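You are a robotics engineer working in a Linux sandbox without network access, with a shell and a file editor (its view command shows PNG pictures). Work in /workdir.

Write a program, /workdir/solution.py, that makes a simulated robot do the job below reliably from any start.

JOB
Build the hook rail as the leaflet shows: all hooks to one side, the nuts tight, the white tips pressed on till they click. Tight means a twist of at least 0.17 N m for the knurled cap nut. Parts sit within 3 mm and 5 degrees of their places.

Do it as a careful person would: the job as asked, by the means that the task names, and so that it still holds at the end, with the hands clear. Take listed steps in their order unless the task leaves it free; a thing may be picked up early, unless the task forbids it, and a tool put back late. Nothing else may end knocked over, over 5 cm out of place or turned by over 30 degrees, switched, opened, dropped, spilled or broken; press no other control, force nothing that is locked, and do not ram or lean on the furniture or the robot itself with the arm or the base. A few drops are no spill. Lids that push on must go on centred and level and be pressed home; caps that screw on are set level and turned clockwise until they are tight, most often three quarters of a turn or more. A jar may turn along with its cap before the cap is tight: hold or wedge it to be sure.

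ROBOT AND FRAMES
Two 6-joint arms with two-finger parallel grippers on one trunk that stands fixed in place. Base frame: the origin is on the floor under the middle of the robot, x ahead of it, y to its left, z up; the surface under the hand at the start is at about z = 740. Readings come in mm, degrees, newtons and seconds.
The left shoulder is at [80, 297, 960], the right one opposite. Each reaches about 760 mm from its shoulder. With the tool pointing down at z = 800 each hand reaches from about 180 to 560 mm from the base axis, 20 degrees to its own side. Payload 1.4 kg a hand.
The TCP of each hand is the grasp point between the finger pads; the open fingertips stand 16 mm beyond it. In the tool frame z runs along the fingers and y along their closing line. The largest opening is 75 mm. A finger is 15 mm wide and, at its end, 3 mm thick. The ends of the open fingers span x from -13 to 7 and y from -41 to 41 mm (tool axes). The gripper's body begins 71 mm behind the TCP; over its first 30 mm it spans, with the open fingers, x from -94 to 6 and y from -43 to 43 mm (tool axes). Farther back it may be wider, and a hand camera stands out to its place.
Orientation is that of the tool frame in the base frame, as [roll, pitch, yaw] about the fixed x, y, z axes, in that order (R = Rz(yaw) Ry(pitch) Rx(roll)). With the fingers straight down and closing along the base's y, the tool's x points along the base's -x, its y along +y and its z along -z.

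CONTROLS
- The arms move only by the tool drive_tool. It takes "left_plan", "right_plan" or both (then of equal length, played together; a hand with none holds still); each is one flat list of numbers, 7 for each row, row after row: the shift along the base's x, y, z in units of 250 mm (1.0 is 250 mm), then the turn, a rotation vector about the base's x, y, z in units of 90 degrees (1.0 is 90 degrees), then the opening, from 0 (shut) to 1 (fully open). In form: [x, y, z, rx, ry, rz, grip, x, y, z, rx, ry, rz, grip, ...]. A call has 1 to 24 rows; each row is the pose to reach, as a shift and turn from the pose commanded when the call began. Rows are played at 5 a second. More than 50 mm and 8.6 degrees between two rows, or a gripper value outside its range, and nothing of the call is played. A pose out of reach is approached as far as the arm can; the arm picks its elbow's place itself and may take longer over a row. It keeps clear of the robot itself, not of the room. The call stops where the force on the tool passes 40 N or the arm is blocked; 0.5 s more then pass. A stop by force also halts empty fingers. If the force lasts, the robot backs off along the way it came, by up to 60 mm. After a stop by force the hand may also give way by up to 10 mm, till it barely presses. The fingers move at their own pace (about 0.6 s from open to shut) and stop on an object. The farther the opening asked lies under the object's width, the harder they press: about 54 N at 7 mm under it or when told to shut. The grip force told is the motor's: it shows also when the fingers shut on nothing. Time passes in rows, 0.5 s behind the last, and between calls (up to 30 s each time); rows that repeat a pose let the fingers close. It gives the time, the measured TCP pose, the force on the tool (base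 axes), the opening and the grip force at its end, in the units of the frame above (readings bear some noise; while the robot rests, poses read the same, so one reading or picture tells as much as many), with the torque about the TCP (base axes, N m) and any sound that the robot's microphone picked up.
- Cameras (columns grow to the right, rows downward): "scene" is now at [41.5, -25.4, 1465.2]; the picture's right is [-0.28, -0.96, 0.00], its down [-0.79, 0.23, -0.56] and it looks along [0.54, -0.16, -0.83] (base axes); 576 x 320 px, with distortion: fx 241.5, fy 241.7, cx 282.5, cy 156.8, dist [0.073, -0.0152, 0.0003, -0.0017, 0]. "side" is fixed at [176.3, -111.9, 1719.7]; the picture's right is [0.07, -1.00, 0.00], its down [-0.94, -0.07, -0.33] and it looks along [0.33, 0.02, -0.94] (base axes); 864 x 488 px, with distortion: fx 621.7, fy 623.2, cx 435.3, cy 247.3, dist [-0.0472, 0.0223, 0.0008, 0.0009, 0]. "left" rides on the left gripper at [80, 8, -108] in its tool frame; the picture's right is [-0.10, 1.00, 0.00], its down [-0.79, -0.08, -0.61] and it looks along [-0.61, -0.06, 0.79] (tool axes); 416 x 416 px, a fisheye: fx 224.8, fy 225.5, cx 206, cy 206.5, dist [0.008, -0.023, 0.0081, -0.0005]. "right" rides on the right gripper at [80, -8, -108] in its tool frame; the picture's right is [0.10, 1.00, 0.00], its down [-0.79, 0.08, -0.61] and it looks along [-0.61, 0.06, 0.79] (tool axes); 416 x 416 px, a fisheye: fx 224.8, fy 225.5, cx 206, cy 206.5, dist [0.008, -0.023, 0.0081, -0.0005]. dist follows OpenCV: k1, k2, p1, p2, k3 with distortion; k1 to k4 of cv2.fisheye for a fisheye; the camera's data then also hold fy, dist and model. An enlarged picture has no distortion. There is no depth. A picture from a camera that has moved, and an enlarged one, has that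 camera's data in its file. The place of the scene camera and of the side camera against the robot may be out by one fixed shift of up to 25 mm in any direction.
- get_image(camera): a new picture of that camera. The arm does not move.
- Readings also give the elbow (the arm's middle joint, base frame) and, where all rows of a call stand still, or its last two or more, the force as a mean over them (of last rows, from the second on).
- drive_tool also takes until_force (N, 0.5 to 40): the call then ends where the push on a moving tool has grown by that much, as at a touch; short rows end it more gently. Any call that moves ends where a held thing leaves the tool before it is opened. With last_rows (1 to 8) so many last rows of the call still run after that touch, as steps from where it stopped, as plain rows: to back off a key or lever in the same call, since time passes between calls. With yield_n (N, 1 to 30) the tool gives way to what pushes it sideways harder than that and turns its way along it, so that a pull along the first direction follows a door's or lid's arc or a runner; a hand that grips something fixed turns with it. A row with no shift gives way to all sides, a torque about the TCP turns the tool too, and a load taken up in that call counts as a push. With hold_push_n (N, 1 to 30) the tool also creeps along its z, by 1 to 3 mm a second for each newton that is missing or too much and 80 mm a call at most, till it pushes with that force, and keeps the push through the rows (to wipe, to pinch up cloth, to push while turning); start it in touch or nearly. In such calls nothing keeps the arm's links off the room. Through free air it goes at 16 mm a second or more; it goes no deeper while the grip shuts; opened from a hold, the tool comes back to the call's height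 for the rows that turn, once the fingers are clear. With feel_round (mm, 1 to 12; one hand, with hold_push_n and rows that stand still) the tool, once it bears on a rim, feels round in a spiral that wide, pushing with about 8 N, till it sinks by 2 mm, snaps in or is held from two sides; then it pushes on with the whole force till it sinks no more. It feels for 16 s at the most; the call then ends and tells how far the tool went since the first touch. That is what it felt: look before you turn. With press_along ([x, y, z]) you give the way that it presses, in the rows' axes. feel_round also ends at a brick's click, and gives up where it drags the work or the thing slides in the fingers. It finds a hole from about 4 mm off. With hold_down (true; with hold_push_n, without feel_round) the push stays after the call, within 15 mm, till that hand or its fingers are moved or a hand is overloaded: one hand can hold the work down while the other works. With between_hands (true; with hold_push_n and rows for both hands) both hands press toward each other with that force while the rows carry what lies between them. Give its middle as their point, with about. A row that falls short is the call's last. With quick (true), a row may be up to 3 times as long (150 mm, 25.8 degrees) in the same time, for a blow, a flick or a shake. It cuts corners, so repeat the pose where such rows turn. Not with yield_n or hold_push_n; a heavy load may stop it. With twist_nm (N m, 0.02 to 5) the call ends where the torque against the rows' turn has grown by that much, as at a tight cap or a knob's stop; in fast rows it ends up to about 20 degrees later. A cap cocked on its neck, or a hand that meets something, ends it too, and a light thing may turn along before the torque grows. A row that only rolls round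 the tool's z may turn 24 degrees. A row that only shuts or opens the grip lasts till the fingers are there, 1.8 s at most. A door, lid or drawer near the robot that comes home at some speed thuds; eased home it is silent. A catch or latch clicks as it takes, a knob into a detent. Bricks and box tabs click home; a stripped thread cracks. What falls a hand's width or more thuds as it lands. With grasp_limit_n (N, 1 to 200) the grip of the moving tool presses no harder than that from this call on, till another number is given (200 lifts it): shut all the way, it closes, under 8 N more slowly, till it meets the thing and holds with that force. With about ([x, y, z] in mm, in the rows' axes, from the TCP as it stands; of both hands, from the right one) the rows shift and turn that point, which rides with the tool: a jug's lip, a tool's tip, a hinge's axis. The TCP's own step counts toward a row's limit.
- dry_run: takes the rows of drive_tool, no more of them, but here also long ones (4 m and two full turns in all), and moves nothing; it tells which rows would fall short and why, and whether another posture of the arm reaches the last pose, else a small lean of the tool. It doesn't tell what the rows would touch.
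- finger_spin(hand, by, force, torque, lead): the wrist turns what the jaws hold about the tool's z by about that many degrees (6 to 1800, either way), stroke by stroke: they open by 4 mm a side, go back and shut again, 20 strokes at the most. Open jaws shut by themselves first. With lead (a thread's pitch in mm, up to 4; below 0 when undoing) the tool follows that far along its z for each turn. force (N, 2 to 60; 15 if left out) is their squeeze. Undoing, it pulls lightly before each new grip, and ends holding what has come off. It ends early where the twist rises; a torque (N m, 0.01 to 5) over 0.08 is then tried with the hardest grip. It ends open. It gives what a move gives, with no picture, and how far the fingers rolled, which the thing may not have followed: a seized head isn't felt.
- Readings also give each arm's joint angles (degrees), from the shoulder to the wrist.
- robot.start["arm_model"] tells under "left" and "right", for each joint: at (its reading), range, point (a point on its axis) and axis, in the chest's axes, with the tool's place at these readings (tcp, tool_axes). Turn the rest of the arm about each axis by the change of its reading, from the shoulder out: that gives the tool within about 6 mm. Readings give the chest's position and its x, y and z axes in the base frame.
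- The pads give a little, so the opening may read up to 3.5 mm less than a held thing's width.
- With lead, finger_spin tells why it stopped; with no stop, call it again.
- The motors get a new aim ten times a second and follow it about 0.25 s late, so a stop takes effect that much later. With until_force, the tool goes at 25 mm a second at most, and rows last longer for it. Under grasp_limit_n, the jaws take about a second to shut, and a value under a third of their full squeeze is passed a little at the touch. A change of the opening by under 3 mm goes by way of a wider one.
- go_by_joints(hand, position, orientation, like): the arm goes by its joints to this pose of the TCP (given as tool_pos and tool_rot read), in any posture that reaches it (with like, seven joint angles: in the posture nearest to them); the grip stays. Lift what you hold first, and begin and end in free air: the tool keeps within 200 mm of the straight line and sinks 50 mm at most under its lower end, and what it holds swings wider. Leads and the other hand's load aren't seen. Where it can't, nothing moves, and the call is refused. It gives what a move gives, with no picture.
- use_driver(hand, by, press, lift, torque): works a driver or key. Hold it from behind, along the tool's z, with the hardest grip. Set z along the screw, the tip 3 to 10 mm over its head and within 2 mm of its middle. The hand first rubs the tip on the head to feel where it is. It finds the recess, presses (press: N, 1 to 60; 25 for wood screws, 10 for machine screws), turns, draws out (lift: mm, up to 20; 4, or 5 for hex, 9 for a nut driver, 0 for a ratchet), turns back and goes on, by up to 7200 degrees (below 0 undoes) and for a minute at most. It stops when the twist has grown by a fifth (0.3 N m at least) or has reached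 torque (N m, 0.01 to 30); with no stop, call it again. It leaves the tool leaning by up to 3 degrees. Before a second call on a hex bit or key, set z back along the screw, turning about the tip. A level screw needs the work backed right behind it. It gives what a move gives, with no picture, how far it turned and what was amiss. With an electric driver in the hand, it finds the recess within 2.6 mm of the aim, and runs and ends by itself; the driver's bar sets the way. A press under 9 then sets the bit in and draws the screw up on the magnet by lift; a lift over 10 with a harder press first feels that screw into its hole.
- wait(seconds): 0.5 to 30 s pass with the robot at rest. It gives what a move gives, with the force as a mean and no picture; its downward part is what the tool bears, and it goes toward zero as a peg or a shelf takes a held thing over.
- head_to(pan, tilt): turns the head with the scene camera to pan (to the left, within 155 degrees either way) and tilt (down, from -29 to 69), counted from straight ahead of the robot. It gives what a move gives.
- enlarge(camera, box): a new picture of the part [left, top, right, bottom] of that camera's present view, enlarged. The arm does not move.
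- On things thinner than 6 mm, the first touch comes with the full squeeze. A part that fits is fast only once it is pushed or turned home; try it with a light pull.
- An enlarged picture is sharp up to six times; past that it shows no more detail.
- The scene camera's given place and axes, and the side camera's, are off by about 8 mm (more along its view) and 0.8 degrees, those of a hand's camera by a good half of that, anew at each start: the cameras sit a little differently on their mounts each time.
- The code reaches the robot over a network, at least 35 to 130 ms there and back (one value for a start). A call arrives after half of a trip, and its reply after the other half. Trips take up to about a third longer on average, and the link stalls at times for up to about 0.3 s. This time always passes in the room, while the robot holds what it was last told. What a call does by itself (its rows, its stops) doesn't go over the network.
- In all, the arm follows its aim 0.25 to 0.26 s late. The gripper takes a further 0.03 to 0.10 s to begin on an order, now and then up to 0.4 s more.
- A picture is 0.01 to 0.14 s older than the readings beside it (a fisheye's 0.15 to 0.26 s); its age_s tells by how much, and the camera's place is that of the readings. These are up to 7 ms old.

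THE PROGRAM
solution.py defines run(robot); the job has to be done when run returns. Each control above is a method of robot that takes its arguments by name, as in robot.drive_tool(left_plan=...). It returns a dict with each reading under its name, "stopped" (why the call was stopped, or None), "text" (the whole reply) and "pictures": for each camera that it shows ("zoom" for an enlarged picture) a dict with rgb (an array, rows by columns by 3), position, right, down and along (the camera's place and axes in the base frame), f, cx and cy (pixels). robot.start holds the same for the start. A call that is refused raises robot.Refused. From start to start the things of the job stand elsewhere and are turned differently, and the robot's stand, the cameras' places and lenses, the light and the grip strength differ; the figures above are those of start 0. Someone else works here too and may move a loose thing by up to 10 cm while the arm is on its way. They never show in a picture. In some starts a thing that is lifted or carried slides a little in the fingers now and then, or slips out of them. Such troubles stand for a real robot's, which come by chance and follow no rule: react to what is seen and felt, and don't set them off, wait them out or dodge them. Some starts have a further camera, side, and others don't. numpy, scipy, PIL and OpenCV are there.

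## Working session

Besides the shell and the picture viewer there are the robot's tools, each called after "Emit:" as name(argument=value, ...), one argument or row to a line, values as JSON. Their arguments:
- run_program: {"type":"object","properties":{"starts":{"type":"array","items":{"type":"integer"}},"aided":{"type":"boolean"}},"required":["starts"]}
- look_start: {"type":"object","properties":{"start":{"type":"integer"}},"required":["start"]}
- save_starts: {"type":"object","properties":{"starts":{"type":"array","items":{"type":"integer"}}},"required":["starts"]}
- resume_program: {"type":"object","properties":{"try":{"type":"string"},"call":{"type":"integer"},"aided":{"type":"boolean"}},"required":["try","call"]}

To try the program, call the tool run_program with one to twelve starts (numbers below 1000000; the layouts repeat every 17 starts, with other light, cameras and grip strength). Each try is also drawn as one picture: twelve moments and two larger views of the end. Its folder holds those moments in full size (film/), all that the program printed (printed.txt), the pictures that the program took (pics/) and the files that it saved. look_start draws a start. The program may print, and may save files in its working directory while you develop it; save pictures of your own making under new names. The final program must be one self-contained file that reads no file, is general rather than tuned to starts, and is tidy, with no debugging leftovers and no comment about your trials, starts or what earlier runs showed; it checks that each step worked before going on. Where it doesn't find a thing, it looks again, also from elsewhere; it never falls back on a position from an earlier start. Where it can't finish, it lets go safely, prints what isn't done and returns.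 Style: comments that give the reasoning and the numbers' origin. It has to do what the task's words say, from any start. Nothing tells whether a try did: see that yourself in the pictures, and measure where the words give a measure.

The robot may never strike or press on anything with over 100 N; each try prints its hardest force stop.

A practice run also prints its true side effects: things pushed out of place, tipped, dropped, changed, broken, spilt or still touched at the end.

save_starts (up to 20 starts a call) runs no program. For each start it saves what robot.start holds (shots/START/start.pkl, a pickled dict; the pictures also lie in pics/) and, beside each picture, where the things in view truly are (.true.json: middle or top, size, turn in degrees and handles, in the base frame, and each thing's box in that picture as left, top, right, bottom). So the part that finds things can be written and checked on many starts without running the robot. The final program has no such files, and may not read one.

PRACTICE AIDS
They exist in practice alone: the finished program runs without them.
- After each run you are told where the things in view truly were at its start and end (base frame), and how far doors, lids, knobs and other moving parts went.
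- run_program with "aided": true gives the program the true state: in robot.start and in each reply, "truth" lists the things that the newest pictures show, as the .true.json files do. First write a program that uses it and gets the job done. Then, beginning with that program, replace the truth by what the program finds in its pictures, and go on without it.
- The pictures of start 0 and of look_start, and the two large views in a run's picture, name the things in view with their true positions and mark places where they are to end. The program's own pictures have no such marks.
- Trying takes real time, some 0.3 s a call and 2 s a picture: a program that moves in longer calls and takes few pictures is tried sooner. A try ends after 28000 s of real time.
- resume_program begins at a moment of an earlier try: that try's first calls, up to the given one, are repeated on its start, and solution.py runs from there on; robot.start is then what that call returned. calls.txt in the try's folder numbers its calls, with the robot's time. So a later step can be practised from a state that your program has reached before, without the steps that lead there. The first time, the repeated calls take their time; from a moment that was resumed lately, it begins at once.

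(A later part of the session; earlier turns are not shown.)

```bash
cd /workdir && cat src/70_build.py
```

```text
# ---------------------------------------------------------------- building the rail

# The leaflet's steps after the plate, and how high over the table each part's foot ends up.
SEAT_HEIGHTS = dict(spacer=8.0, bar=24.0, hook=26.0, nut=42.0, tip=56.0)
# How far each slides down its stud or prong before it has to be turned or pressed, if at all.
SLIDES = dict(spacer=48.0, bar=32.0, hook=26.0, nut=6.5, tip=4.5)
# Where to try next if it doesn't slip on, along and across the line of sight. The chamfers
# catch from about 1.2 mm, and along that line the camera errs most.
PECKS = [(0, 0), (1.5, 0), (-1.5, 0), (0, 1.5), (0, -1.5), (3, 0), (-3, 0), (1.7, 1.7), (-1.7, -1.7), (1.7, -1.7), (-1.7, 1.7)]
PITCH, NUT_TRAVEL = 1.25, 7.5    # of the M8 studs, and from the thread's start down to the hook
NUT_TURN = NUT_TRAVEL / PITCH * 360
SNUG, TIGHT = 0.20, 0.24     # N m; the job asks for 0.17, and the pads slip at about 0.3
TURNING_OPENING = 38.0
ATTEMPTS = 8


def seats(kind):
    """Where the parts of a kind belong, in the plate's frame. The prongs point to the robot."""
    lift = UP * SEAT_HEIGHTS[kind]
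    if kind == "bar":
        return [Thing(kind, lift)]
    return [Thing(kind, place + lift - PRONG * (kind == "tip"), turn(2, 180)) for place in STUD_PLACES]


def sunk(turned):
    """How far down a nut is after that many degrees."""
    return min(turned, NUT_TURN) / 360 * PITCH


class Job(Hands):
    turned = None            # how far the newest nut has been turned, as long as it is not tight

    # -- onto its stud or prong

    def find_pin(self, kind, top):
        """Where the right hand's camera sees the top of the stud or prong that is expected
        at `top`; for the bar, the middle between the studs' tops. Gives the rail's yaw too."""
        arm, spot, spread = self.right, UP * STUD_TOP, [2, 2, 1.5, 0.1, 0.1]
        cover = [arm.load.carried_by(*arm.pose)]
        if kind == "bar":
            # The stud under the camera gives the place, and the plate's long edge the yaw.
            place = min(STUD_PLACES, key=lambda place: norm(self.plate.world(place) - arm.lens.pos))
            stud = self.look(arm, Thing("stud", top - spot + self.plate.axes @ place), 13, spread + [0], cover=cover)
            slab = Thing("plate", stud.pos - self.plate.axes @ place, self.plate.axes, SHAPES["plate"][:1])
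            view = arm.close_view(stud.pos, 45)
            slab = best_fit(view, slab, 3, [2, 0, 0, 0, 0, 1.5], (-2, -1, 0, 1, 2), cover + self.fitted + [arm.fingers_in(view)])
            log("  slab", slab.pos - stud.pos + self.plate.axes @ place, slab.yaw - self.plate.yaw, slab.match)
            show(view, [slab], "slab", cover)
            found = self.plate.at(stud.pos - slab.axes @ place, slab.axes)
            found.match = stud.match
        elif kind in ("nut", "tip"):
            # Among so much chrome a short pin is easily mistaken, so its hook is found first.
            hook = min((part for part in self.fitted if part.kind == "hook"), key=lambda part: norm(part.pos - top))
            spot = UP * (STUD_TOP - SEAT_HEIGHTS["hook"]) if kind == "nut" else PRONG + UP * PRONG_TOP
            pin = Lathe([(4, HUB_TOP), (4, spot[2] - 1.6), (2.9, spot[2])]) if kind == "nut" else HOOK_ARM[0]
            solids = hook.solids + ([pin] if kind == "nut" else cap_nut(UP * HUB_TOP))
            view = arm.close_view(hook.skin if kind == "tip" else [top, top - 30 * UP], 17 if kind == "tip" else 26)
            cover.append(arm.fingers_in(view))
            whole = best_fit(view, Thing("hook", hook.pos, hook.axes, solids), 13, spread + [2], (-2, 0, 2), cover)
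            found = best_fit(view, Thing("pin", whole.pos, whole.axes, [pin]), 1.5, [1, 1, 1, 0, 0, 0], cover=cover)
            log("  hook", whole.pos - hook.pos, whole.match, found.pos - whole.pos)
            show(view, [whole, found], "pin", cover)
        else:
            found = self.look(arm, Thing("stud", top - spot, self.plate.axes), 13, spread + [0], cover=cover)
        log("pin", found.world(spot) - top, found.match)
        if found.match < 0.3:
            raise Setback("the place for a %s is not in sight" % kind)
        self.track_plate(top, found.world(spot))
        return found.world(spot), found.yaw

    def track_plate(self, expected, seen):
        """The plate slides easily. Share a miss at one point out between a shift (3 mm are
        likely) and a turn (1.5 degrees), allowing 1.5 mm for the sighting itself."""
        rates = np.c_[np.eye(2), np.radians(np.cross(UP, expected - self.plate.pos))[:2]]
        likely = np.diag([3.0, 3.0, 1.5]) ** 2
        change = likely @ rates.T @ np.linalg.solve(rates @ likely @ rates.T + 1.5 ** 2 * np.eye(2), (seen - expected)[:2])
        self.move_plate(self.plate.at(self.plate.pos + change * [1, 1, 0], turn(2, change[2]) @ self.plate.axes))

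    def line_up(self, seat, place):
        """Find out how the load lies to its stud or prong. Gives the hand's pose at which
        the load's hole is right on the top of it."""
        arm, kind = self.right, seat.kind
        mouth = UP * 4 * (kind == "hook")          # a hook's lips hang 4 mm under its saddle
        top = self.plate.world(seat.pos * [1, 1, 0] + UP * (SEAT_HEIGHTS["hook"] + PRONG_TOP if kind == "tip" else STUD_TOP))
        meeting = lambda: holding(arm.load, place.at(top - mouth))
        pos, axes = meeting()
        across = unit(axes[:, 1] * [1, 1, 0])
        across *= np.sign(across @ (arm.base - pos))
        if kind in ROUND:
            # The pin has to show under the near side of the load.
            to_camera = pos + 18 * UP + axes @ arm.mount[0] - top
            hidden = HOLDS[kind][0] / 2 + 7 - 18 * norm(to_camera[:2]) / to_camera[2]
            hover = pos + 18 * UP - max(hidden, 0) * unit(to_camera * [1, 1, 0]), axes
        else:
            # Bar and hook hide the stud, so they look from beside it.
            hover = pos + 18 * UP + across * (40 if kind == "bar" else 34), axes
        self.travel(arm, hover)
        arm.settle(*hover)
        seen = self.check_load(arm)
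        top, yaw = self.find_pin(kind, top)
        if kind == "bar":
            place = place.at(place.pos, turn(2, yaw))
        else:
            if kind == "hook":
                place = self.on_plate(seat)
            # One picture leaves open how far away the load is. Resting its rim on the
            # top tells its height, and with that its place along the line of sight.
            pos, axes = meeting()
            arm.move(pos + across * (5.5 if kind == "tip" else 7) + 8 * UP, axes, step=15.0)
            if not arm.lower(16):
                raise Setback("a %s met nothing where its place was seen" % kind)
            rise = top[2] - arm.load.carried_by(*arm.pose).world(mouth)[2]
            log("touch", rise, arm.force)
            arm.load = raised(seen, rise).seen_from(*seen.view.tool)
            arm.move(arm.goal[0] + 6 * UP)
        return meeting()

    def slip_on(self, kind, meeting):
        """Lower the load as far as it slides. Rubbing about for the hole would only drag
        the plate along, so after a miss the hand lifts and tries beside."""
        arm, (pos, axes) = self.right, meeting
        along, across = flat(heading(axes[:, 0]) + 180), unit(axes[:, 1] * [1, 1, 0])
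        depth = lambda: pos[2] - arm.pose[0][2]
        # The bar has to meet four studs at once, and its ends may hang some mm low.
        rise, swings = (9, (0, 0.6, -0.6)) if kind == "bar" else (5, (0,))
        for swing, (ahead, aside) in itertools.product(swings, PECKS):
            over, axes = pos + ahead * along + aside * across + rise * UP, turn(2, swing) @ meeting[1]
            arm.settle(over, axes)
            arm.lower(rise + SLIDES[kind] + 6, 6)
            log("peck", ahead, aside, "depth", depth(), (arm.pose[0] - pos)[:2], arm.force)
            if depth() > min(5, SLIDES[kind] - 2.5):
                break
            arm.move(arm.goal[0] * [1, 1, 0] + UP * over[2])
        else:
            raise Setback("a %s would not go on" % kind)
        # A hole that leans on its stud catches at the ledge under the thread, and a hook's
        # lips on the bar's edges. A shake frees it.
        rock = dict(hook=2.8, bar=0.4).get(kind, 0)
        for attempt in range(9):
            if depth() > SLIDES[kind] - 2.5:
                return
            here = arm.goal[0] + 2 * UP
            arm.play([(here + flat(120.0 * k + 90 * attempt) * 2.5 * 0.8 ** k, turn(2, 2 * (-0.7) ** k) @ axes) for k in range(7)]
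                     + [(here + flat(100.0 * attempt) * 0.8 * (attempt > 0), turn(2, rock * (0, 1, -1)[attempt % 3]) @ axes)])
            arm.lower(SLIDES[kind] - depth() + 4, 9)
            log("shake", depth(), (arm.pose[0] - pos)[:2], arm.force)
        if depth() < SLIDES[kind] - 2.5:
            raise Setback("a %s sticks on its way down" % kind)

    # -- nuts and tips

    def spanner(self, nut):
        """The grip, and the first and last yaw, for long clockwise strokes round this nut.
        A far one needs a tilted hand; the roll joint allows 102 degrees to either side."""
        arm, best = self.right, (None, 0, 0)
        yaws = heading(nut.pos - arm.base) + np.linspace(102, -102, 25)
        things = self.things()
        for grip in grips("nut", range(0, 45, 5)):
            poses = [grip.on(nut.at(nut.pos - NUT_TRAVEL * UP, turn(2, yaw))) for yaw in yaws]
            first = None
            for yaw, pose in zip(yaws, poses):
                if arm.slack(pose[0] + 10 * UP, pose[1]) > 4 and arm.clearance([pose], TURNING_OPENING, things) > 2:
                    first = yaw if first is None else first
                    if first - yaw > best[1] - best[2] + 10 * (grip is not best[0]):
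                        best = grip, first, yaw
                else:
                    first = None
            if best[1] - best[2] > 190:
                break
        return best

    def regrip(self):
        """Take hold of the nut that a setback has left on its stud."""
        seated = self.fitted[-1]
        nut = seated.at(seated.pos + UP * (NUT_TRAVEL - sunk(self.turned)))
        plan = self.transfer(self.right, nut, [(0, nut)], grips("nut", FITTING_TILTS))
        if not plan:
            raise Setback("there is no room to turn a nut")
        try:
            self.grasp(self.right, *plan[:2], seated)
        except Gone:
            self.fitted, self.turned = self.fitted[:-1], None
            raise

    def screw(self):
        """Turn the nut that the right hand holds on its stud until it is tight."""
        arm, self.turned = self.right, self.turned or 0.0
        nut = Thing("nut", arm.load.carried_by(*arm.goal).pos + sunk(self.turned) * UP)
        arm.load, tilt, stops = None, arm.hold.tilt, 0
        grip, first, last = self.spanner(nut)
        if first - last < 30:
            raise Setback("there is no room to turn a nut")
        log("spanner", grip.tilt, first - last)
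        yaw = lambda: (first + last) / 2 + wrap(heading(arm.pose[1][:, 1]) - 90 - (first + last) / 2)
        at = lambda yaw, down, tilt=grip.tilt: Grip("nut", tilt).on(nut.at(nut.pos - down * UP, turn(2, yaw)))
        for _ in range(int((NUT_TURN + 500) / (first - last)) + 6):
            start = (first + last) / 2 + 10 if stops % 2 else first
            arm.grip(TURNING_OPENING)
            count = int(max(abs(start - yaw()) / 22, abs(grip.tilt - tilt) / 8)) + 2
            back = [at(y, sunk(self.turned), t) for y, t in np.linspace((yaw(), tilt), (start, grip.tilt), count)[1:]]
            if arm.play(back + back[-1:], quick=True):
                raise Setback("the hand was stopped beside a nut")
            arm.grip(0)
            tilt = grip.tilt
            if abs(arm.width + PAD_GIVE - grip.width) > 3.2:
                raise Setback("the fingers missed a nut")
            if stops % 2:
                # A slow pull with a fresh grip proves it. Leaning on it keeps the plate from turning too.
                why = arm.play([at(start - a, sunk(self.turned) + 2.5) for a in np.arange(0, 23, 2.0)], twist_nm=TIGHT)
            else:
                quick = self.turned + start - last < NUT_TURN - 250
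                angles = np.linspace(0, start - last, int((start - last - 1) / (17 if quick else 8.5)) + 2)[1:]
                why = arm.play([at(start - a, sunk(self.turned + a)) for a in angles], twist_nm=SNUG, quick=bool(quick))
            self.turned += start - yaw()
            log("stroke", round(self.turned), arm.width, arm.force, arm.moment[2], arm.pose[0][2] - at(0, sunk(self.turned))[0][2], why and why[14:60])
            resisted = bool(why and "torque" in why)
            if resisted and stops % 2 and self.turned > NUT_TURN - 400:
                self.turned = None
                return
            stops += resisted or stops % 2
        raise Setback("a nut does not get tight as it should")

    def press(self, meeting):
        """Push the tip home. It snaps at about 9 N, 9 mm down, and at 14 N the rail would
        begin to tip over its front edge; hence the small steps."""
        arm = self.right
        depth = lambda: meeting[0][2] - arm.pose[0][2]
        for _ in range(12):
            arm.move(arm.goal[0] - 1.5 * UP)
            log("press", depth(), arm.pose[0][2] - arm.goal[0][2], arm.force, arm.clicked)
            if arm.force[2] > (8 if arm.clicked else 15) or arm.clicked and depth() > 12:
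                break
        arm.move(arm.pose[0])
        if not arm.clicked:
            raise Setback("a tip does not click")

    # -- the whole job

    def fit(self, seat):
        arm, kind = self.right, seat.kind
        if self.turned is None:
            meeting = self.line_up(seat, self.fetch(seat))
            arm.clicked = False
            self.slip_on(kind, meeting)
            if kind == "tip":
                self.press(meeting)
            self.fitted.append(self.on_plate(seat))
        else:
            self.regrip()
        if kind == "nut":
            self.screw()
        self.release(arm, arm.hold.opening)

    def clear_hands(self):
        for arm in (self.right, self.left):
            if arm.load:
                self.put_back(arm)
            elif arm.goal[0][2] < TABLE + 100:
                self.release(arm, max(arm.width + 14, arm.opening))

    def persist(self, step, *arguments):
        """Do the step. After a setback, get the hands clear, look at the table anew and try again."""
        self.let_down_by = []
        for attempt in range(ATTEMPTS):
            try:
                if attempt:
                    self.clear_hands()
                    self.survey()
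                return step(*arguments)
            except Setback as setback:
                log("SETBACK", setback, self.right.reply["time_s"])
                if attempt == ATTEMPTS - 1:
                    raise

    def build(self):
        self.persist(lambda: self.plate or self.survey())
        self.persist(self.calibrate, self.right)
        self.persist(self.calibrate, self.left)
        save_state(self, "cal")
        for kind in SEAT_HEIGHTS:
            for seat in seats(kind):
                self.persist(self.fit, seat)
            save_state(self, kind)
        self.park(self.right)
```

```bash
cd /workdir && ls runs/024_start23 | head -5; grep -n "==\|SETBACK\|STOP\|survey\|gone\|found" runs/024_start23/log.txt | cut -c1-260 | head -70; cat runs/024_start23/printed.txt | tail -30 | cut -c1-400
```

```text
bar.pkl
cal.pkl
calls.txt
film
film.png
1:survey 10.60 bar 486 -132, hook 555 -294, hook 451 -433, hook 289 -377, hook 259 -502, nut 347 67, nut 291 -192, nut 245 -73, spacer 556 -132, spacer 463 124, spacer 346 188, spacer 242 -122, tip 544 -229, tip 544 104, tip 406 94, tip 265 -419, tip 223 0, do
28:== fetch spacer 0 0.00 0.00 spacer right 2.50 [ 241.8 -122.5  740. ] [375.3 -31.5 747.4] 43.78 98.70
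41:== fetch spacer 0 0.00 0.00 spacer right 2.50 [ 555.6 -132.1  740. ] [ 381.  -116.1  747.4] 33.71 181.60
54:== fetch spacer 25 0.00 0.00 spacer right 2.50 [346.2 188.3 740. ] [ 386.5 -201.4  747.4] 13.72 217.30
67:== fetch spacer 30 0.00 0.00 spacer right 2.50 [463.  124.3 740. ] [ 392.2 -285.9  747.4] 3.76 252.20
81:== fetch bar 0 90 0 bar right 2.50 [ 485.5 -131.7  754. ] [ 383.7 -158.8  763.4] 3.67 288.30
95:== fetch hook 0 195 0.00 hook right 2.50 [ 289.3 -376.7  740. ] [376.5 -32.5 765.4] -176.33 327.60
111:== fetch hook 0 180 0.00 hook right 2.50 [ 451.3 -433.4  740. ] [ 381.1 -116.1  765.4] -176.04 378.80
124:== fetch hook 0 180 0.00 hook right 2.50 [ 554.7 -294.   740. ] [ 386.9 -200.8  765.4] -176.03 421.70
137:== relay hook 0 15 0.00 hook right 2.50 [ 258.6 -501.9  740. ] [ 280. -580.  740.] -176.12 460.60
146:== fetch hook 0 180 0.00 hook right 2.50 [ 280.7 -579.5  740. ] [ 392.  -285.1  765.4] -176.12 490.80
164:== fetch nut 0 0.00 0.00 nut right 2.50 [ 290.9 -192.4  740. ] [374.9 -31.4 781.4] 43.80 545.00
192:== fetch nut 0 0.00 0.00 nut right 2.50 [245.  -72.9 740. ] [ 381.  -115.4  781.4] 33.60 680.60
219:== fetch nut 0 0.00 0.00 nut right 2.50 [347.   66.7 740. ] [ 385.9 -200.2  781.4] 13.69 806.10
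248:== examine tip [ 544.2 -228.6  740. ] right 941.00
265:  found 1 tip [ 543.1 -227.9  739.8] 0.00
266:  found 0 [] [] []
269:== examine tip [543.5 104.  740. ] right 982.10
286:  found 1 nut [541.1 104.  740.1] -0.00
287:  found 0 [] [] []
288:== relay nut 0 0.00 0.00 nut left 2.50 [541.1 104.  740.1] [260. -80. 740.] -66.22 145.90
299:== examine nut [260.1 -80.5 740. ] right 1076.70
312:  found 1 nut [262.5 -78.5 739.6] 0.00
313:  found 0 [] [] []
314:== fetch nut 0 0.00 0.00 nut right 2.50 [262.5 -78.5 739.6] [ 392.  -283.8  781.4] 3.78 1076.70
342:== fetch tip 0 0.00 0.00 tip right 2.50 [ 265.3 -418.7  740. ] [328.9 -31.7 795.4] 43.86 1233.00
364:== fetch tip -10 0.00 0.00 tip right 2.50 [223.1   0.2 740. ] [ 335.8 -114.1  795.4] 33.11 1274.30
367:SETBACK a tip is not where it was 1280.80
369:gone tip [223.1   0.2 740. ]
370:survey 1290.70 tip 406 94, tip 543 -228, doubtful  [ 384.3 -154.1  739.4]
371:== fetch tip 0 0.00 0.00 tip right 2.50 [ 543.1 -227.9  739.8] [ 335.8 -114.1  795.4] 33.11 1290.70
392:== fetch tip 0 0.00 0.00 tip right 2.50 [406.1  93.9 740. ] [ 340.6 -200.9  795.4] 23.48 1337.90
412:survey 1384.30  doubtful  [ 383.5 -156.7  739.4]
414:== sweep [ 210. -300.  740.] right []
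416:== sweep [210. -80. 740.] right [('tip', array([180.,  42., 740.])), ('tip', array([ 141., -168.,  740.])), ('hook', array([ 150., -108.,  740.])), ('nut', array([120.,  59., 740.])), ('nut', array([104.,  -2., 740.])), ('nut', array([ 73., -84., 740.])), 
419:== examine tip [180.5  41.8 740. ] right 1421.80
432:  found 1 nut [178.7  43.5 740.1] -0.00
433:  found 0 [] [] []
434:== examine tip [ 140.7 -168.3  740. ] None 1421.80
435:== examine hook [154.3 -93.2 740. ] None 1421.80
436:== examine nut [119.6  58.9 740. ] None 1421.80
437:== examine nut [103.8  -1.6 740. ] None 1421.80
438:== examine nut [ 73.  -83.6 740. ] None 1421.80
439:== examine nut [  59.7 -165.8  740. ] None 1421.80
441:== sweep [ 210. -520.  740.] right []
443:== sweep [ 210. -740.  740.] right []
445:== sweep [210. 140. 740.] left []
447:== sweep [210. 360. 740.] left []
449:== sweep [420. 360. 740.] left []
451:== sweep [420. 140. 740.] left []
453:== sweep [420. -80. 740.] right []
455:== sweep [ 420. -300.  740.] right []
457:== sweep [ 420. -520.  740.] right []
459:== sweep [ 420. -740.  740.] right [('nut', array([ 298., -802.,  740.]))]
462:== examine nut [ 298.5 -801.6  740. ] right 1544.60
463:  found 0 [] [] []
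465:== sweep [ 630. -650.  740.] right [('hook', array([ 733., -799.,  740.]))]
466:== examine hook [ 722. -809.  740.] None 1550.90
468:== sweep [630.  10. 740.] right [('spacer', array([453.,  84., 740.]))]
471:== examine spacer [453.4  84.4 740. ] right 1572.70
472:  found 0 [] [] []
474:== sweep [630. 230. 740.] left []
476:== sweep [630. 400. 740.] left []
477:SETBACK no tip is to be found 1581.30
479:survey 1581.30 nut 179 43, doubtful  [ 383.5 -156.7  739.4]
481:survey 1581.30 nut 179 43, doubtful  [ 383.5 -156.7  739.4]
483:== sweep [ 210. -300.  740.] right []
485:== sweep [210. -80. 740.] right [('spacer', array([148., -67., 740.])), ('nut', array([117.,  51., 740.])), ('nut', array([ 95., -34., 740.])), ('hook', array([ 72., -54., 740.])), ('nut', array([  60., -232.,  740.])), ('nut', array([ 63.,  20., 740.]))]
486:== examine spacer [148.2 -66.6 740. ] None 1628.80
487:== examine nut [117.4  50.8 740. ] None 1628.80
```

```bash
cd /workdir && ls runs/024_start23 | grep -v "^v" ; ls runs/024_start23/v*map.jpg | head -30; cat lib.py | head -60; cat ld.py mont.py
```

```text
bar.pkl
cal.pkl
calls.txt
film
film.png
hook.pkl
log.txt
nut.pkl
pics
printed.txt
solution.py
spacer.pkl
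runs/024_start23/v000_map.jpg
runs/024_start23/v132_map.jpg
runs/024_start23/v143_map.jpg
runs/024_start23/v144_map.jpg
runs/024_start23/v145_map.jpg
runs/024_start23/v150_map.jpg
runs/024_start23/v151_map.jpg
runs/024_start23/v152_map.jpg
runs/024_start23/v153_map.jpg
runs/024_start23/v154_map.jpg
runs/024_start23/v155_map.jpg
runs/024_start23/v156_map.jpg
runs/024_start23/v157_map.jpg
runs/024_start23/v158_map.jpg
runs/024_start23/v159_map.jpg
runs/024_start23/v162_map.jpg
runs/024_start23/v163_map.jpg
runs/024_start23/v166_map.jpg
runs/024_start23/v167_map.jpg
runs/024_start23/v168_map.jpg
runs/024_start23/v169_map.jpg
runs/024_start23/v170_map.jpg
runs/024_start23/v171_map.jpg
runs/024_start23/v172_map.jpg
runs/024_start23/v173_map.jpg
runs/024_start23/v174_map.jpg
runs/024_start23/v175_map.jpg
runs/024_start23/v176_map.jpg
runs/024_start23/v177_map.jpg
runs/024_start23/v178_map.jpg
import glob,pickle,json,sys
for f in sorted(glob.glob('/workdir/src/*.py')): exec(compile(open(f).read(),f,'exec'))
from PIL import Image
class Fake:
    def __init__(s,start): s.start=start
def load_pic(png):
    d=json.load(open(png[:-4]+'.json'));d['rgb']=np.array(Image.open(png).convert('RGB'));return d
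def sheet(ims,cols,out='/workdir/pics/m.png',scale=1):
    ims=[cv2.resize(np.ascontiguousarray(i),None,fx=scale,fy=scale,interpolation=cv2.INTER_AREA if scale<1 else cv2.INTER_CUBIC) for i in ims]
    h=max(i.shape[0] for i in ims);w=max(i.shape[1] for i in ims)
    W=np.zeros((h*((len(ims)+cols-1)//cols),w*min(cols,len(ims)),3),np.uint8)
    for k,i in enumerate(ims): W[h*(k//cols):h*(k//cols)+i.shape[0],w*(k%cols):w*(k%cols)+i.shape[1]]=i
    Image.fromarray(W).save(out)
def draw(view,things,cover=(),gamma=.7,text='',step=.8,up=1):
    im=(255*(view.rgb/255.)**gamma).astype(np.uint8)
    if up!=1: im=cv2.resize(im,None,fx=up,fy=up,interpolation=cv2.INTER_CUBIC)
    for t in things:
        for x,y in (outline(view,t,step,cover)[1]+.5)*up-.5:
            im[int(round(y)),int(round(x))]=(255,0,0)
    cv2.putText(im,text,(3,14),0,.45,(0,255,255),1)
    return im
np.set_printoptions(linewidth=200,suppress=True)
def tune(D,shape,p0,steps,rounds=3):
    """D: [views, thing, spread, cover]; joint Gauss-Newton by coordinate probing"""
    p=np.array(p0,float);steps=np.array(steps,float)
    def ev(p,keep=False):
        S=shape(p);c=0
        for e in D:
            r=refine(e[0],Thing(e[1].kind,e[1].pos,e[1].axes,S),e[2],cover=e[3]);c+=getattr(r,'soft',0)
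            if keep: e[1]=r
        return c/len(D)
    for k in range(rounds):
        ev(p,True);c0=ev(p)
        for i in range(len(p)):
            for sg in (1,-1):
                moved=False
                while True:
                    q=p.copy();q[i]+=sg*steps[i];c=ev(q)
                    if c<=c0: break
                    p,c0,moved=q,c,True
                if moved: break
        print(k,p.round(2),round(c0,4),flush=True);steps*=.55
    ev(p,True)
    return p
def log(*a): pass
def show(*a,**k): pass
def load_view(f):
    d,th,cov=pickle.load(open(f,'rb'));v=View.__new__(View);v.__dict__.update(d)
    return v,[Thing(*t) for t in th if t[0] in SHAPES],cov
from lib import *
exec(open('dev/00_log.py').read().replace('def log(','def _log_(').replace('def show(','def _show_('))
def state(run,name):
    d=pickle.load(open(f'/workdir/runs/{run}/{name}.pkl','rb'))
    return load_state(Fake(d['start']),f'/workdir/runs/{run}/{name}.pkl')
import sys
from PIL import Image, ImageDraw
def mont(files,out,cols=3,scale=1.0):
    ims=[Image.open(f).convert('RGB') for f in files]
    ims=[i.resize((int(i.width*scale),int(i.height*scale)),Image.LANCZOS) for i in ims]
    w=max(i.width for i in ims);h=max(i.height for i in ims)
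    W=Image.new('RGB',(w*min(cols,len(ims)),h*((len(ims)+cols-1)//cols)))
    for k,(i,f) in enumerate(zip(ims,files)):
        ImageDraw.Draw(i).text((2,2),f.split('/')[-1][:-4],fill=(255,255,0))
        W.paste(i,(w*(k%cols),h*(k//cols)))
    W.save(out)
if __name__=='__main__':
    mont(sys.argv[3:],'/workdir/pics/m.png',int(sys.argv[1]),float(sys.argv[2]))
```

```bash
cd /workdir && sed -n 416,434p runs/024_start23/log.txt | cut -c1-200; ls runs/024_start23/v14[0-9]*.jpg; python3 mont.py 4 0.9 runs/024_start23/v145_map.jpg runs/024_start23/v146_id.jpg runs/024_start23/v147_id.jpg runs/024_start23/v131_tip.jpg
```

```text
== sweep [210. -80. 740.] right [('tip', array([180.,  42., 740.])), ('tip', array([ 141., -168.,  740.])), ('hook', array([ 150., -108.,  740.])), ('nut', array([120.,  59., 740.])), ('nut', array([1
  settle [-0.5 -0.8  0.8] [-0.2 -0.1  0.1]
  settle [-0.2 -0.   0.4] [-0.1 -0.2  0.1]
== examine tip [180.5  41.8 740. ] right 1421.80
     nut 0.31 1.00 0.79
     hook 0.09 1.00 0.91
     hook 0.11 1.00 0.75
     lying nut 0.26 1.00 0.71
     lying nut 0.24 1.00 0.71
     left-lying hook 0.12 1.00 0.71
     left-lying hook 0.10 1.00 1.06
     right-lying hook 0.11 1.00 0.76
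     right-lying hook 0.10 1.00 1.05
     upturned nut 0.37 1.00 0.72
     upturned hook 0.08 1.00 0.79
     upturned hook 0.10 1.00 0.91
  found 1 nut [178.7  43.5 740.1] -0.00
  found 0 [] [] []
== examine tip [ 140.7 -168.3  740. ] None 1421.80
runs/024_start23/v140_tip.jpg
runs/024_start23/v141_tip.jpg
runs/024_start23/v142_pin.jpg
runs/024_start23/v143_map.jpg
runs/024_start23/v144_map.jpg
runs/024_start23/v145_map.jpg
runs/024_start23/v146_id.jpg
runs/024_start23/v147_id.jpg
runs/024_start23/v148_id.jpg
runs/024_start23/v149_id.jpg
```

View /workdir/pics/m.png

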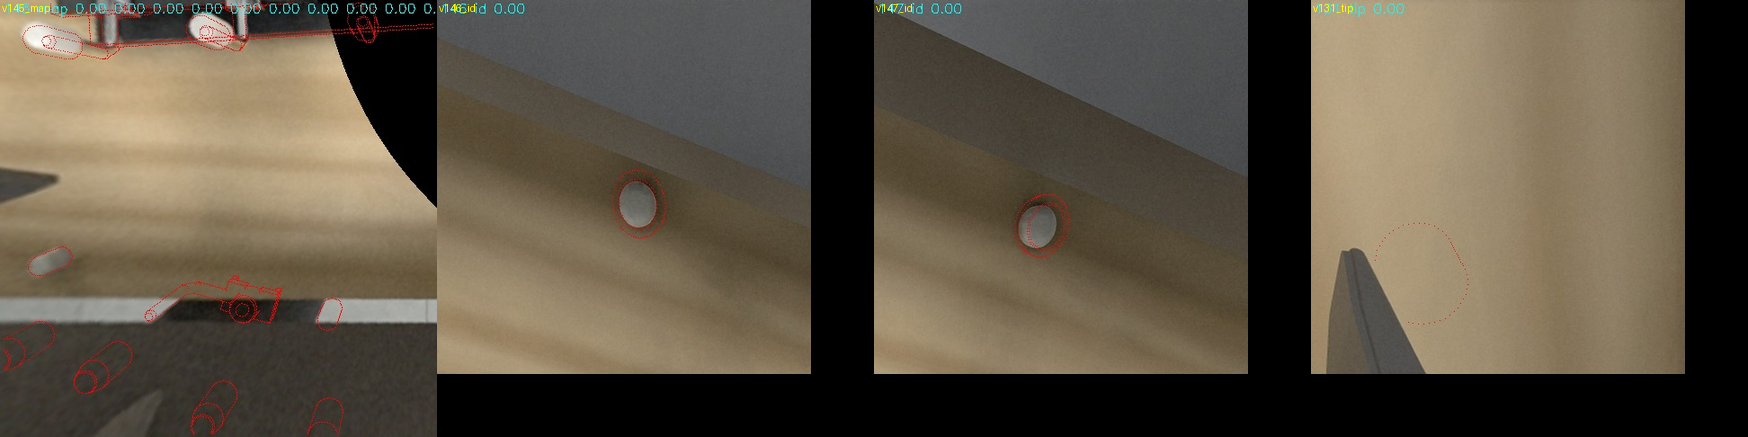

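```bash
cd /workdir && grep -n "==\|SETBACK\|STOP\|survey\|gone\|found" runs/024_start27/log.txt | cut -c1-330 | sed -n '1p;17,50p'; ls runs/024_start27/v*map.jpg | head -6
```

```text
1:survey 8.20 bar 474 -150, hook 464 -385, hook 405 -454, hook 297 -275, hook 288 -492, nut 433 188, nut 253 54, nut 251 3, spacer 450 65, spacer 360 185, spacer 297 -150, spacer 258 -71, tip 527 234, tip 526 -377, tip 327 130, tip 311 -98, doubtful spacer 126 -551, [ 384.4 -173.6  740. ]
248:== examine tip [526.6 234.  740. ] left 943.80
261:  found 1 nut [517.4 227.5 738.5] -0.00
262:  found 0 [] [] []
263:== relay nut 0 0.00 0.00 nut left 2.50 [517.4 227.5 738.5] [280.   0. 740.] -52.11 957.30
272:== fetch nut 0 0.00 0.00 nut right 2.50 [279.1  -0.5 740. ] [ 381.6 -300.4  780.5] -2.11 943.80
275:SETBACK a nut is not where it was 1013.60
277:gone nut [279.1  -0.5 740. ]
278:survey 1024.40 tip 526 -377, tip 327 130, tip 311 -98, doubtful nut 367 36, [ 386.3 -173.   738.5]
281:== examine nut [366.6  35.7 740. ] right 1044.60
294:  found 1 nut [365.7  38.9 739.6] 0.00
295:  found 0 [] [] []
296:== fetch nut 10 0.00 0.00 nut right 2.50 [365.7  38.9 739.6] [ 381.6 -300.4  780.5] -2.11 1044.60
325:== fetch tip 0 0.00 0.00 tip right 2.50 [310.7 -97.8 740. ] [344.5 -43.4 794.5] 38.49 1209.60
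347:== fetch tip 0 0.00 0.00 tip right 2.50 [ 526.3 -376.6  740. ] [ 344.1 -128.6  794.5] 27.85 1248.70
368:== fetch tip 0 0.00 0.00 tip right 2.50 [327.3 129.7 740. ] [ 341.  -214.2  794.5] 17.95 1287.50
390:survey 1332.20  doubtful  [ 388.4 -174.   738.5]
392:== sweep [ 210. -300.  740.] right [('tip', array([ 170., -241.,  740.]))]
395:== examine tip [ 170.4 -241.1  740. ] right 1357.20
408:  found 1 nut [ 171.1 -238.8  739.6] -0.00
421:  found 1 nut [ 171.2 -238.9  739.4] 0.00
434:  found 1 nut [ 171.2 -238.9  739.4] 0.00
436:== sweep [210. -80. 740.] right []
438:== sweep [ 210. -520.  740.] right []
440:== sweep [ 210. -740.  740.] right []
442:== sweep [210. 140. 740.] left [('nut', array([139., 119., 740.]))]
443:== examine nut [139.2 118.7 740. ] None 1413.60
445:== sweep [210. 360. 740.] left [('nut', array([361., 491., 740.]))]
448:== examine nut [360.9 491.1 740. ] left 1413.60
449:  found 0 [] [] []
451:== sweep [420. 360. 740.] left [('spacer', array([254., 411., 740.])), ('spacer', array([254., 245., 740.]))]
454:== examine spacer [253.7 410.6 740. ] left 1413.60
455:  found 0 [] [] []
458:== examine spacer [254.  245.3 740. ] left 1413.60
459:  found 0 [] [] []
runs/024_start27/v000_map.jpg
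runs/024_start27/v114_map.jpg
runs/024_start27/v139_map.jpg
runs/024_start27/v140_map.jpg
runs/024_start27/v147_map.jpg
runs/024_start27/v148_map.jpg
```

```bash
cd /workdir && sed -n 395,409p runs/024_start27/log.txt | cut -c1-200; python3 mont.py 4 0.9 runs/024_start27/v140_map.jpg runs/024_start27/v141_id.jpg runs/024_start27/v142_id.jpg runs/024_start30/v043_id.jpg
```

```text
== examine tip [ 170.4 -241.1  740. ] right 1357.20
     nut 0.28 1.00 0.82
     hook 0.09 1.00 0.74
     hook 0.08 1.00 0.78
     lying nut 0.19 0.97 0.74
     lying nut 0.18 1.00 0.74
     left-lying hook 0.12 1.00 0.80
     left-lying hook 0.13 1.00 0.79
     right-lying hook 0.13 1.00 0.75
     right-lying hook 0.11 1.00 0.78
     upturned nut 0.27 1.00 0.77
     upturned hook 0.09 1.00 0.80
     upturned hook 0.07 1.00 0.78
  found 1 nut [ 171.1 -238.8  739.6] -0.00
     nut 0.38 1.00 0.82
```

View /workdir/pics/m.png

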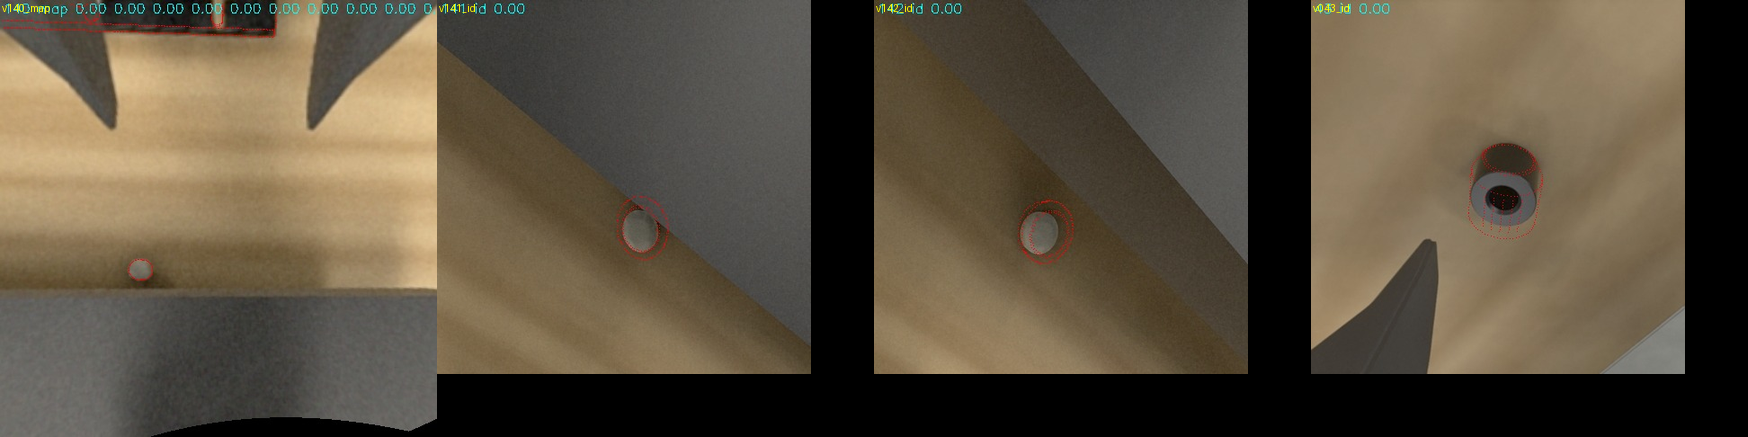

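```bash
cd /workdir && cat iddata.py tid.py; for s in 17 18 19 20 22 23 25 27 28 30 31 33; do echo "$s: $(grep -c '== examine' runs/024_start$s/log.txt) $(ls runs/024_start$s/*_id.pkl 2>/dev/null | wc -l) $(grep -c 'found [1-9]' runs/024_start$s/log.txt)"; done
```

```text
from lib import *
LAB={19:'54 hook,56 spacer,58 spacer,60 lying nut,62 tip,64 lying nut,66 lying tip,68 spacer,70 hook,72 hook,74 lying tip',
20:'54 nut,56 hook,58 hook,60 nut,62 nut,64 lying spacer,66 tip,68 tip,70 spacer,72 tip,74 side',
22:'53 side,55 side,57 spacer,59 upturned nut,61 spacer,63 tip,65 nut,67 tip,69 nut,71 spacer',
23:'52 hook,54 side,56 spacer,58 spacer,60 side,62 tip,64 lying nut,66 nut,68 spacer,70 lying tip,72 spacer,74 nut,76 tip,78 upturned hook',
28:'49 tip,51 spacer,53 spacer,55 hook,57 side,59 tip,61 upturned hook,63 lying nut,65 nut,67 spacer,69 tip,71 nut'}
def data():
    for s,t in LAB.items():
        for e in t.split(','):
            n,lab=e.split(' ',1);n=int(n)
            vs=[load_view(f'runs/023_start{s}/v{k:03d}_id.pkl') for k in (n,n+1)]
            yield f'{s}/{n}',lab,[v[0] for v in vs],vs[0][1][0].pos
from iddata import *
import lib,time
from multiprocessing import Pool
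def job(e):
    name,lab,views,mid=e;t0=time.time();L=[]
    lib.log=lambda *a:L.append(a[1:])
    covers=[[Thing('fingers',*v.tool,fingers(75,80))] for v in views]
    S=Survey(views[:1]);found=[];txt=''
    for k in range(3):
        B=[p for p in S.blobs(covers[0]+found) if norm(S.ground(p,TABLE+10)-mid-10*UP).min()<18]
        if not B: break
        L.clear();r=S.recognise(max(B,key=len),views,covers)
        txt+=' >> %s: '%(r and r.kind)+' | '.join('%s %.2f %.2f'%l[:3] for l in sorted(L,key=lambda l:-l[1]*l[2])[:3])
        if not r: break
        found.append(r)
    ok=found and (found[0].kind==lab or lab=='side' and 'lying hook' in found[0].kind)
    return '%s %s %s%s %.0fs'%('ok ' if ok else 'BAD',name,lab,txt,time.time()-t0),draw(views[1],found,text=name)
if __name__=='__main__':
    D=[e for e in data() if len(sys.argv)<2 or e[0] in sys.argv or e[1] in sys.argv]
    R=Pool(2).map(job,D,1)
    for r in R: print(r[0])
    sheet([r[1] for r,e in zip(R,D) if e[1] not in('spacer','tip','nut')][:24],6,scale=.65)
17: 4 16 4
18: 4 8 2
19: 3 12 3
20: 0 0 0
22: 0 0 0
23: 63 82 16
25: 1 4 1
27: 66 118 13
28: 0 0 0
30: 55 106 9
31: 1 4 1
33: 2 8 2
```

```bash
cd /workdir && grep -n "==\|SETBACK\|STOP\|survey\|gone\|found" runs/024_start31/log.txt | cut -c1-230 | head -70
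```

```text
1:survey 8.00 bar 586 -91, hook 698 -343, hook 519 -537, hook 525 -291, hook 450 -444, nut 634 231, nut 557 162, nut 410 155, nut 318 -103, spacer 644 -24, spacer 512 238, spacer 468 165, spacer 295 -4, tip 425 -286, tip 408 -357,
28:== fetch spacer 25 0.00 0.00 spacer right 2.50 [295.1  -4.2 740. ] [504.1  77.1 747.5] 37.71 99.50
31:SETBACK a spacer is not where it was 158.00
33:gone spacer [295.1  -4.2 740. ]
34:survey 167.40 bar 586 -91, hook 698 -343, hook 519 -537, hook 525 -291, hook 450 -444, nut 634 231, nut 557 162, nut 410 155, nut 318 -103, spacer 644 -24, spacer 512 238, spacer 468 165, tip 425 -286, tip 408 -357, tip 341 -14
37:== examine spacer [284.2 -84.4 740. ] right 187.40
49:  found 1 spacer [286.  -82.3 741.3] -0.00
50:  found 0 [] [] []
51:== fetch spacer 25 0.00 0.00 spacer right 2.50 [286.  -82.3 741.3] [504.1  77.1 747.5] 37.71 187.40
64:== fetch spacer 30 0.00 0.00 spacer right 2.50 [468.5 165.5 740. ] [486.8  -6.2 747.5] 37.37 236.80
81:== relay spacer 40 0.00 0.00 spacer right 2.50 [644.1 -24.2 740. ] [380. -20. 740.] 37.36 281.70
90:== fetch spacer 0 0.00 0.00 spacer right 2.50 [382.2 -17.8 740. ] [468.4 -88.5 747.5] 27.36 307.00
103:== relay spacer 0 0.00 0.00 spacer left 2.50 [511.8 237.7 740. ] [340. -20. 740.] -52.71 147.80
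112:== fetch spacer 0 0.00 0.00 spacer right 2.50 [339.4 -21.1 740. ] [ 449.  -172.6  747.5] 17.29 348.30
126:== fetch bar 5 90 -12 bar right 2.50 [585.8 -90.9 754. ] [477.1 -48.1 763.5] -12.74 423.20
137:SETBACK the place for a bar is not in sight 452.60
139:survey 475.80 bar 584 -91, hook 698 -343, hook 519 -537, hook 525 -291, hook 450 -444, nut 634 231, nut 557 162, nut 410 155, nut 318 -103, tip 425 -286, tip 408 -357, tip 341 -146, tip 322 -244, doubtful  [477.1 -48.1 739.5]
140:== fetch bar 5 90 -12 bar right 2.50 [583.9 -91.4 754. ] [477.1 -48.1 763.5] -12.74 475.80
151:SETBACK the place for a bar is not in sight 514.90
153:survey 537.50 bar 583 -93, hook 698 -343, hook 519 -537, hook 525 -291, hook 450 -444, nut 634 231, nut 557 162, nut 410 155, nut 318 -103, tip 425 -286, tip 408 -357, tip 341 -146, tip 322 -244, doubtful  [477.1 -48.1 739.5]
154:== fetch bar 5 90 -12 bar right 2.50 [582.9 -92.8 754. ] [477.1 -48.1 763.5] -12.74 537.50
165:SETBACK the place for a bar is not in sight 575.30
167:survey 597.70 bar 581 -93, hook 698 -343, hook 519 -537, hook 525 -291, hook 450 -444, nut 634 231, nut 557 162, nut 410 155, nut 318 -103, tip 425 -286, tip 408 -357, tip 341 -146, tip 322 -244, doubtful  [477.1 -48.1 739.5]
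168:== fetch bar 10 90 -8 bar right 2.50 [581.2 -93.5 754. ] [477.1 -48.1 763.5] -12.74 597.70
179:SETBACK the place for a bar is not in sight 635.50
181:survey 658.00 bar 581 -95, hook 698 -343, hook 519 -537, hook 525 -291, hook 450 -444, nut 634 231, nut 557 162, nut 410 155, nut 318 -103, tip 425 -286, tip 408 -357, tip 341 -146, tip 322 -244, doubtful  [477.1 -48.1 739.5]
182:== fetch bar 10 90 -8 bar right 2.50 [580.9 -95.3 754. ] [477.1 -48.1 763.5] -12.74 658.00
193:SETBACK the place for a bar is not in sight 696.10
195:survey 716.60 bar 578 -99, hook 698 -343, hook 519 -537, hook 525 -291, hook 450 -444, nut 634 231, nut 557 162, nut 410 155, nut 318 -103, tip 425 -286, tip 408 -357, tip 341 -146, tip 322 -244, doubtful  [477.1 -48.1 739.5]
196:== fetch bar 10 90 -8 bar right 2.50 [577.6 -98.6 754. ] [477.1 -48.1 763.5] -12.74 716.60
207:SETBACK the place for a bar is not in sight 755.60
209:survey 778.60 bar 578 -102, hook 698 -343, hook 519 -537, hook 525 -291, hook 450 -444, nut 634 231, nut 557 162, nut 410 155, nut 318 -103, tip 425 -286, tip 408 -357, tip 341 -146, tip 322 -244, doubtful  [477.1 -48.1 739.5]
210:== fetch bar 0 90 -12 bar right 2.50 [ 577.5 -101.6  754. ] [477.1 -48.1 763.5] -12.74 778.60
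225:== relay hook 0 180 0.00 hook right 2.50 [ 450.  -443.9  740. ] [ 420. -440.  740.] 167.26 832.00
234:== relay hook 0 180 0.00 hook right 2.50 [ 420.9 -439.8  740. ] [ 420. -440.  740.] 167.26 870.60
243:== relay hook 0 180 0.00 hook right 2.50 [ 420.3 -440.7  740. ] [ 420. -440.  740.] 167.26 895.60
252:== relay hook 0 180 0.00 hook right 2.50 [ 420.6 -440.8  740. ] [ 420. -440.  740.] 167.26 921.00
261:== relay hook 0 180 0.00 hook right 2.50 [ 420.3 -440.6  740. ] [ 420. -440.  740.] 167.26 947.10
270:== relay hook 0 180 0.00 hook right 2.50 [ 419.7 -440.8  740. ] [ 420. -440.  740.] 167.26 972.50
279:== relay hook 0 180 0.00 hook right 2.50 [ 420.5 -440.9  740. ] [ 420. -440.  740.] 167.26 997.40
288:== relay hook 0 180 0.00 hook right 2.50 [ 420.  -440.8  740. ] [ 420. -440.  740.] 167.26 1023.60
297:SETBACK no hook comes to stand where the right hand can take it 1049.40
299:survey 1055.70 hook 698 -343, hook 519 -537, hook 525 -291, hook 420 -441, nut 634 231, nut 557 162, nut 410 155, nut 318 -103, tip 425 -286, tip 408 -357, tip 341 -146, tip 322 -244, doubtful  [478.6 -47.8 739.5]
300:== relay hook 0 180 0.00 hook right 2.50 [ 419.9 -441.1  740. ] [ 420. -440.  740.] 167.26 1055.70
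309:== relay hook 0 180 0.00 hook right 2.50 [ 421.2 -440.7  740. ] [ 420. -440.  740.] 167.26 1087.90
318:== relay hook 0 180 0.00 hook right 2.50 [ 420.6 -441.   740. ] [ 420. -440.  740.] 167.26 1113.30
327:== relay hook 0 180 0.00 hook right 2.50 [ 420.4 -441.   740. ] [ 420. -440.  740.] 167.26 1139.60
336:== relay hook 0 180 0.00 hook right 2.50 [ 420. -441.  740.] [ 420. -440.  740.] 167.26 1164.30
345:== relay hook 0 180 0.00 hook right 2.50 [ 420.4 -440.9  740. ] [ 420. -440.  740.] 167.26 1189.70
354:== relay hook 0 180 0.00 hook right 2.50 [ 419.8 -441.2  740. ] [ 420. -440.  740.] 167.26 1215.30
363:== relay hook 0 180 0.00 hook right 2.50 [ 420. -441.  740.] [ 420. -440.  740.] 167.26 1240.20
372:SETBACK no hook comes to stand where the right hand can take it 1265.90
374:survey 1272.30 hook 698 -343, hook 519 -537, hook 525 -291, hook 420 -441, nut 634 231, nut 557 162, nut 410 155, nut 318 -103, tip 425 -286, tip 408 -357, tip 341 -146, tip 322 -244, doubtful  [478.6 -47.8 739.5]
375:== relay hook 0 180 0.00 hook right 2.50 [ 420.3 -441.   740. ] [ 420. -440.  740.] 167.26 1272.30
384:== relay hook 0 180 0.00 hook right 2.50 [ 419.7 -440.8  740. ] [ 420. -440.  740.] 167.26 1306.40
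393:== relay hook 0 180 0.00 hook right 2.50 [ 420.8 -440.9  740. ] [ 420. -440.  740.] 167.26 1332.10
402:== relay hook 0 180 0.00 hook right 2.50 [ 420.4 -441.1  740. ] [ 420. -440.  740.] 167.26 1359.30
411:== relay hook 0 180 0.00 hook right 2.50 [ 419.6 -441.2  740. ] [ 420. -440.  740.] 167.26 1385.70
420:== relay hook 0 180 0.00 hook right 2.50 [ 419.5 -441.1  740. ] [ 420. -440.  740.] 167.26 1412.10
429:== relay hook 0 180 0.00 hook right 2.50 [ 420.  -440.8  740. ] [ 420. -440.  740.] 167.26 1436.90
438:== relay hook 0 180 0.00 hook right 2.50 [ 421.  -441.1  740. ] [ 420. -440.  740.] 167.26 1462.90
447:SETBACK no hook comes to stand where the right hand can take it 1488.90
449:survey 1495.20 hook 698 -343, hook 519 -537, hook 525 -291, hook 421 -441, nut 634 231, nut 557 162, nut 410 155, nut 318 -103, tip 425 -286, tip 408 -357, tip 341 -146, tip 322 -244, doubtful  [478.6 -47.8 739.5]
450:== relay hook 0 180 0.00 hook right 2.50 [ 420.9 -440.7  740. ] [ 420. -440.  740.] 167.26 1495.20
459:== relay hook 0 180 0.00 hook right 2.50 [ 420.1 -441.2  740. ] [ 420. -440.  740.] 167.26 1528.70
468:== relay hook 0 180 0.00 hook right 2.50 [ 420.7 -441.2  740. ] [ 420. -440.  740.] 167.26 1554.80
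477:== relay hook 0 180 0.00 hook right 2.50 [ 419.6 -441.   740. ] [ 420. -440.  740.] 167.26 1580.10
486:== relay hook 0 180 0.00 hook right 2.50 [ 420.8 -440.8  740. ] [ 420. -440.  740.] 167.26 1606.60
495:== relay hook 0 180 0.00 hook right 2.50 [ 420.3 -441.1  740. ] [ 420. -440.  740.] 167.26 1633.00
504:== relay hook 0 180 0.00 hook right 2.50 [ 419.7 -440.5  740. ] [ 420. -440.  740.] 167.26 1659.40
```

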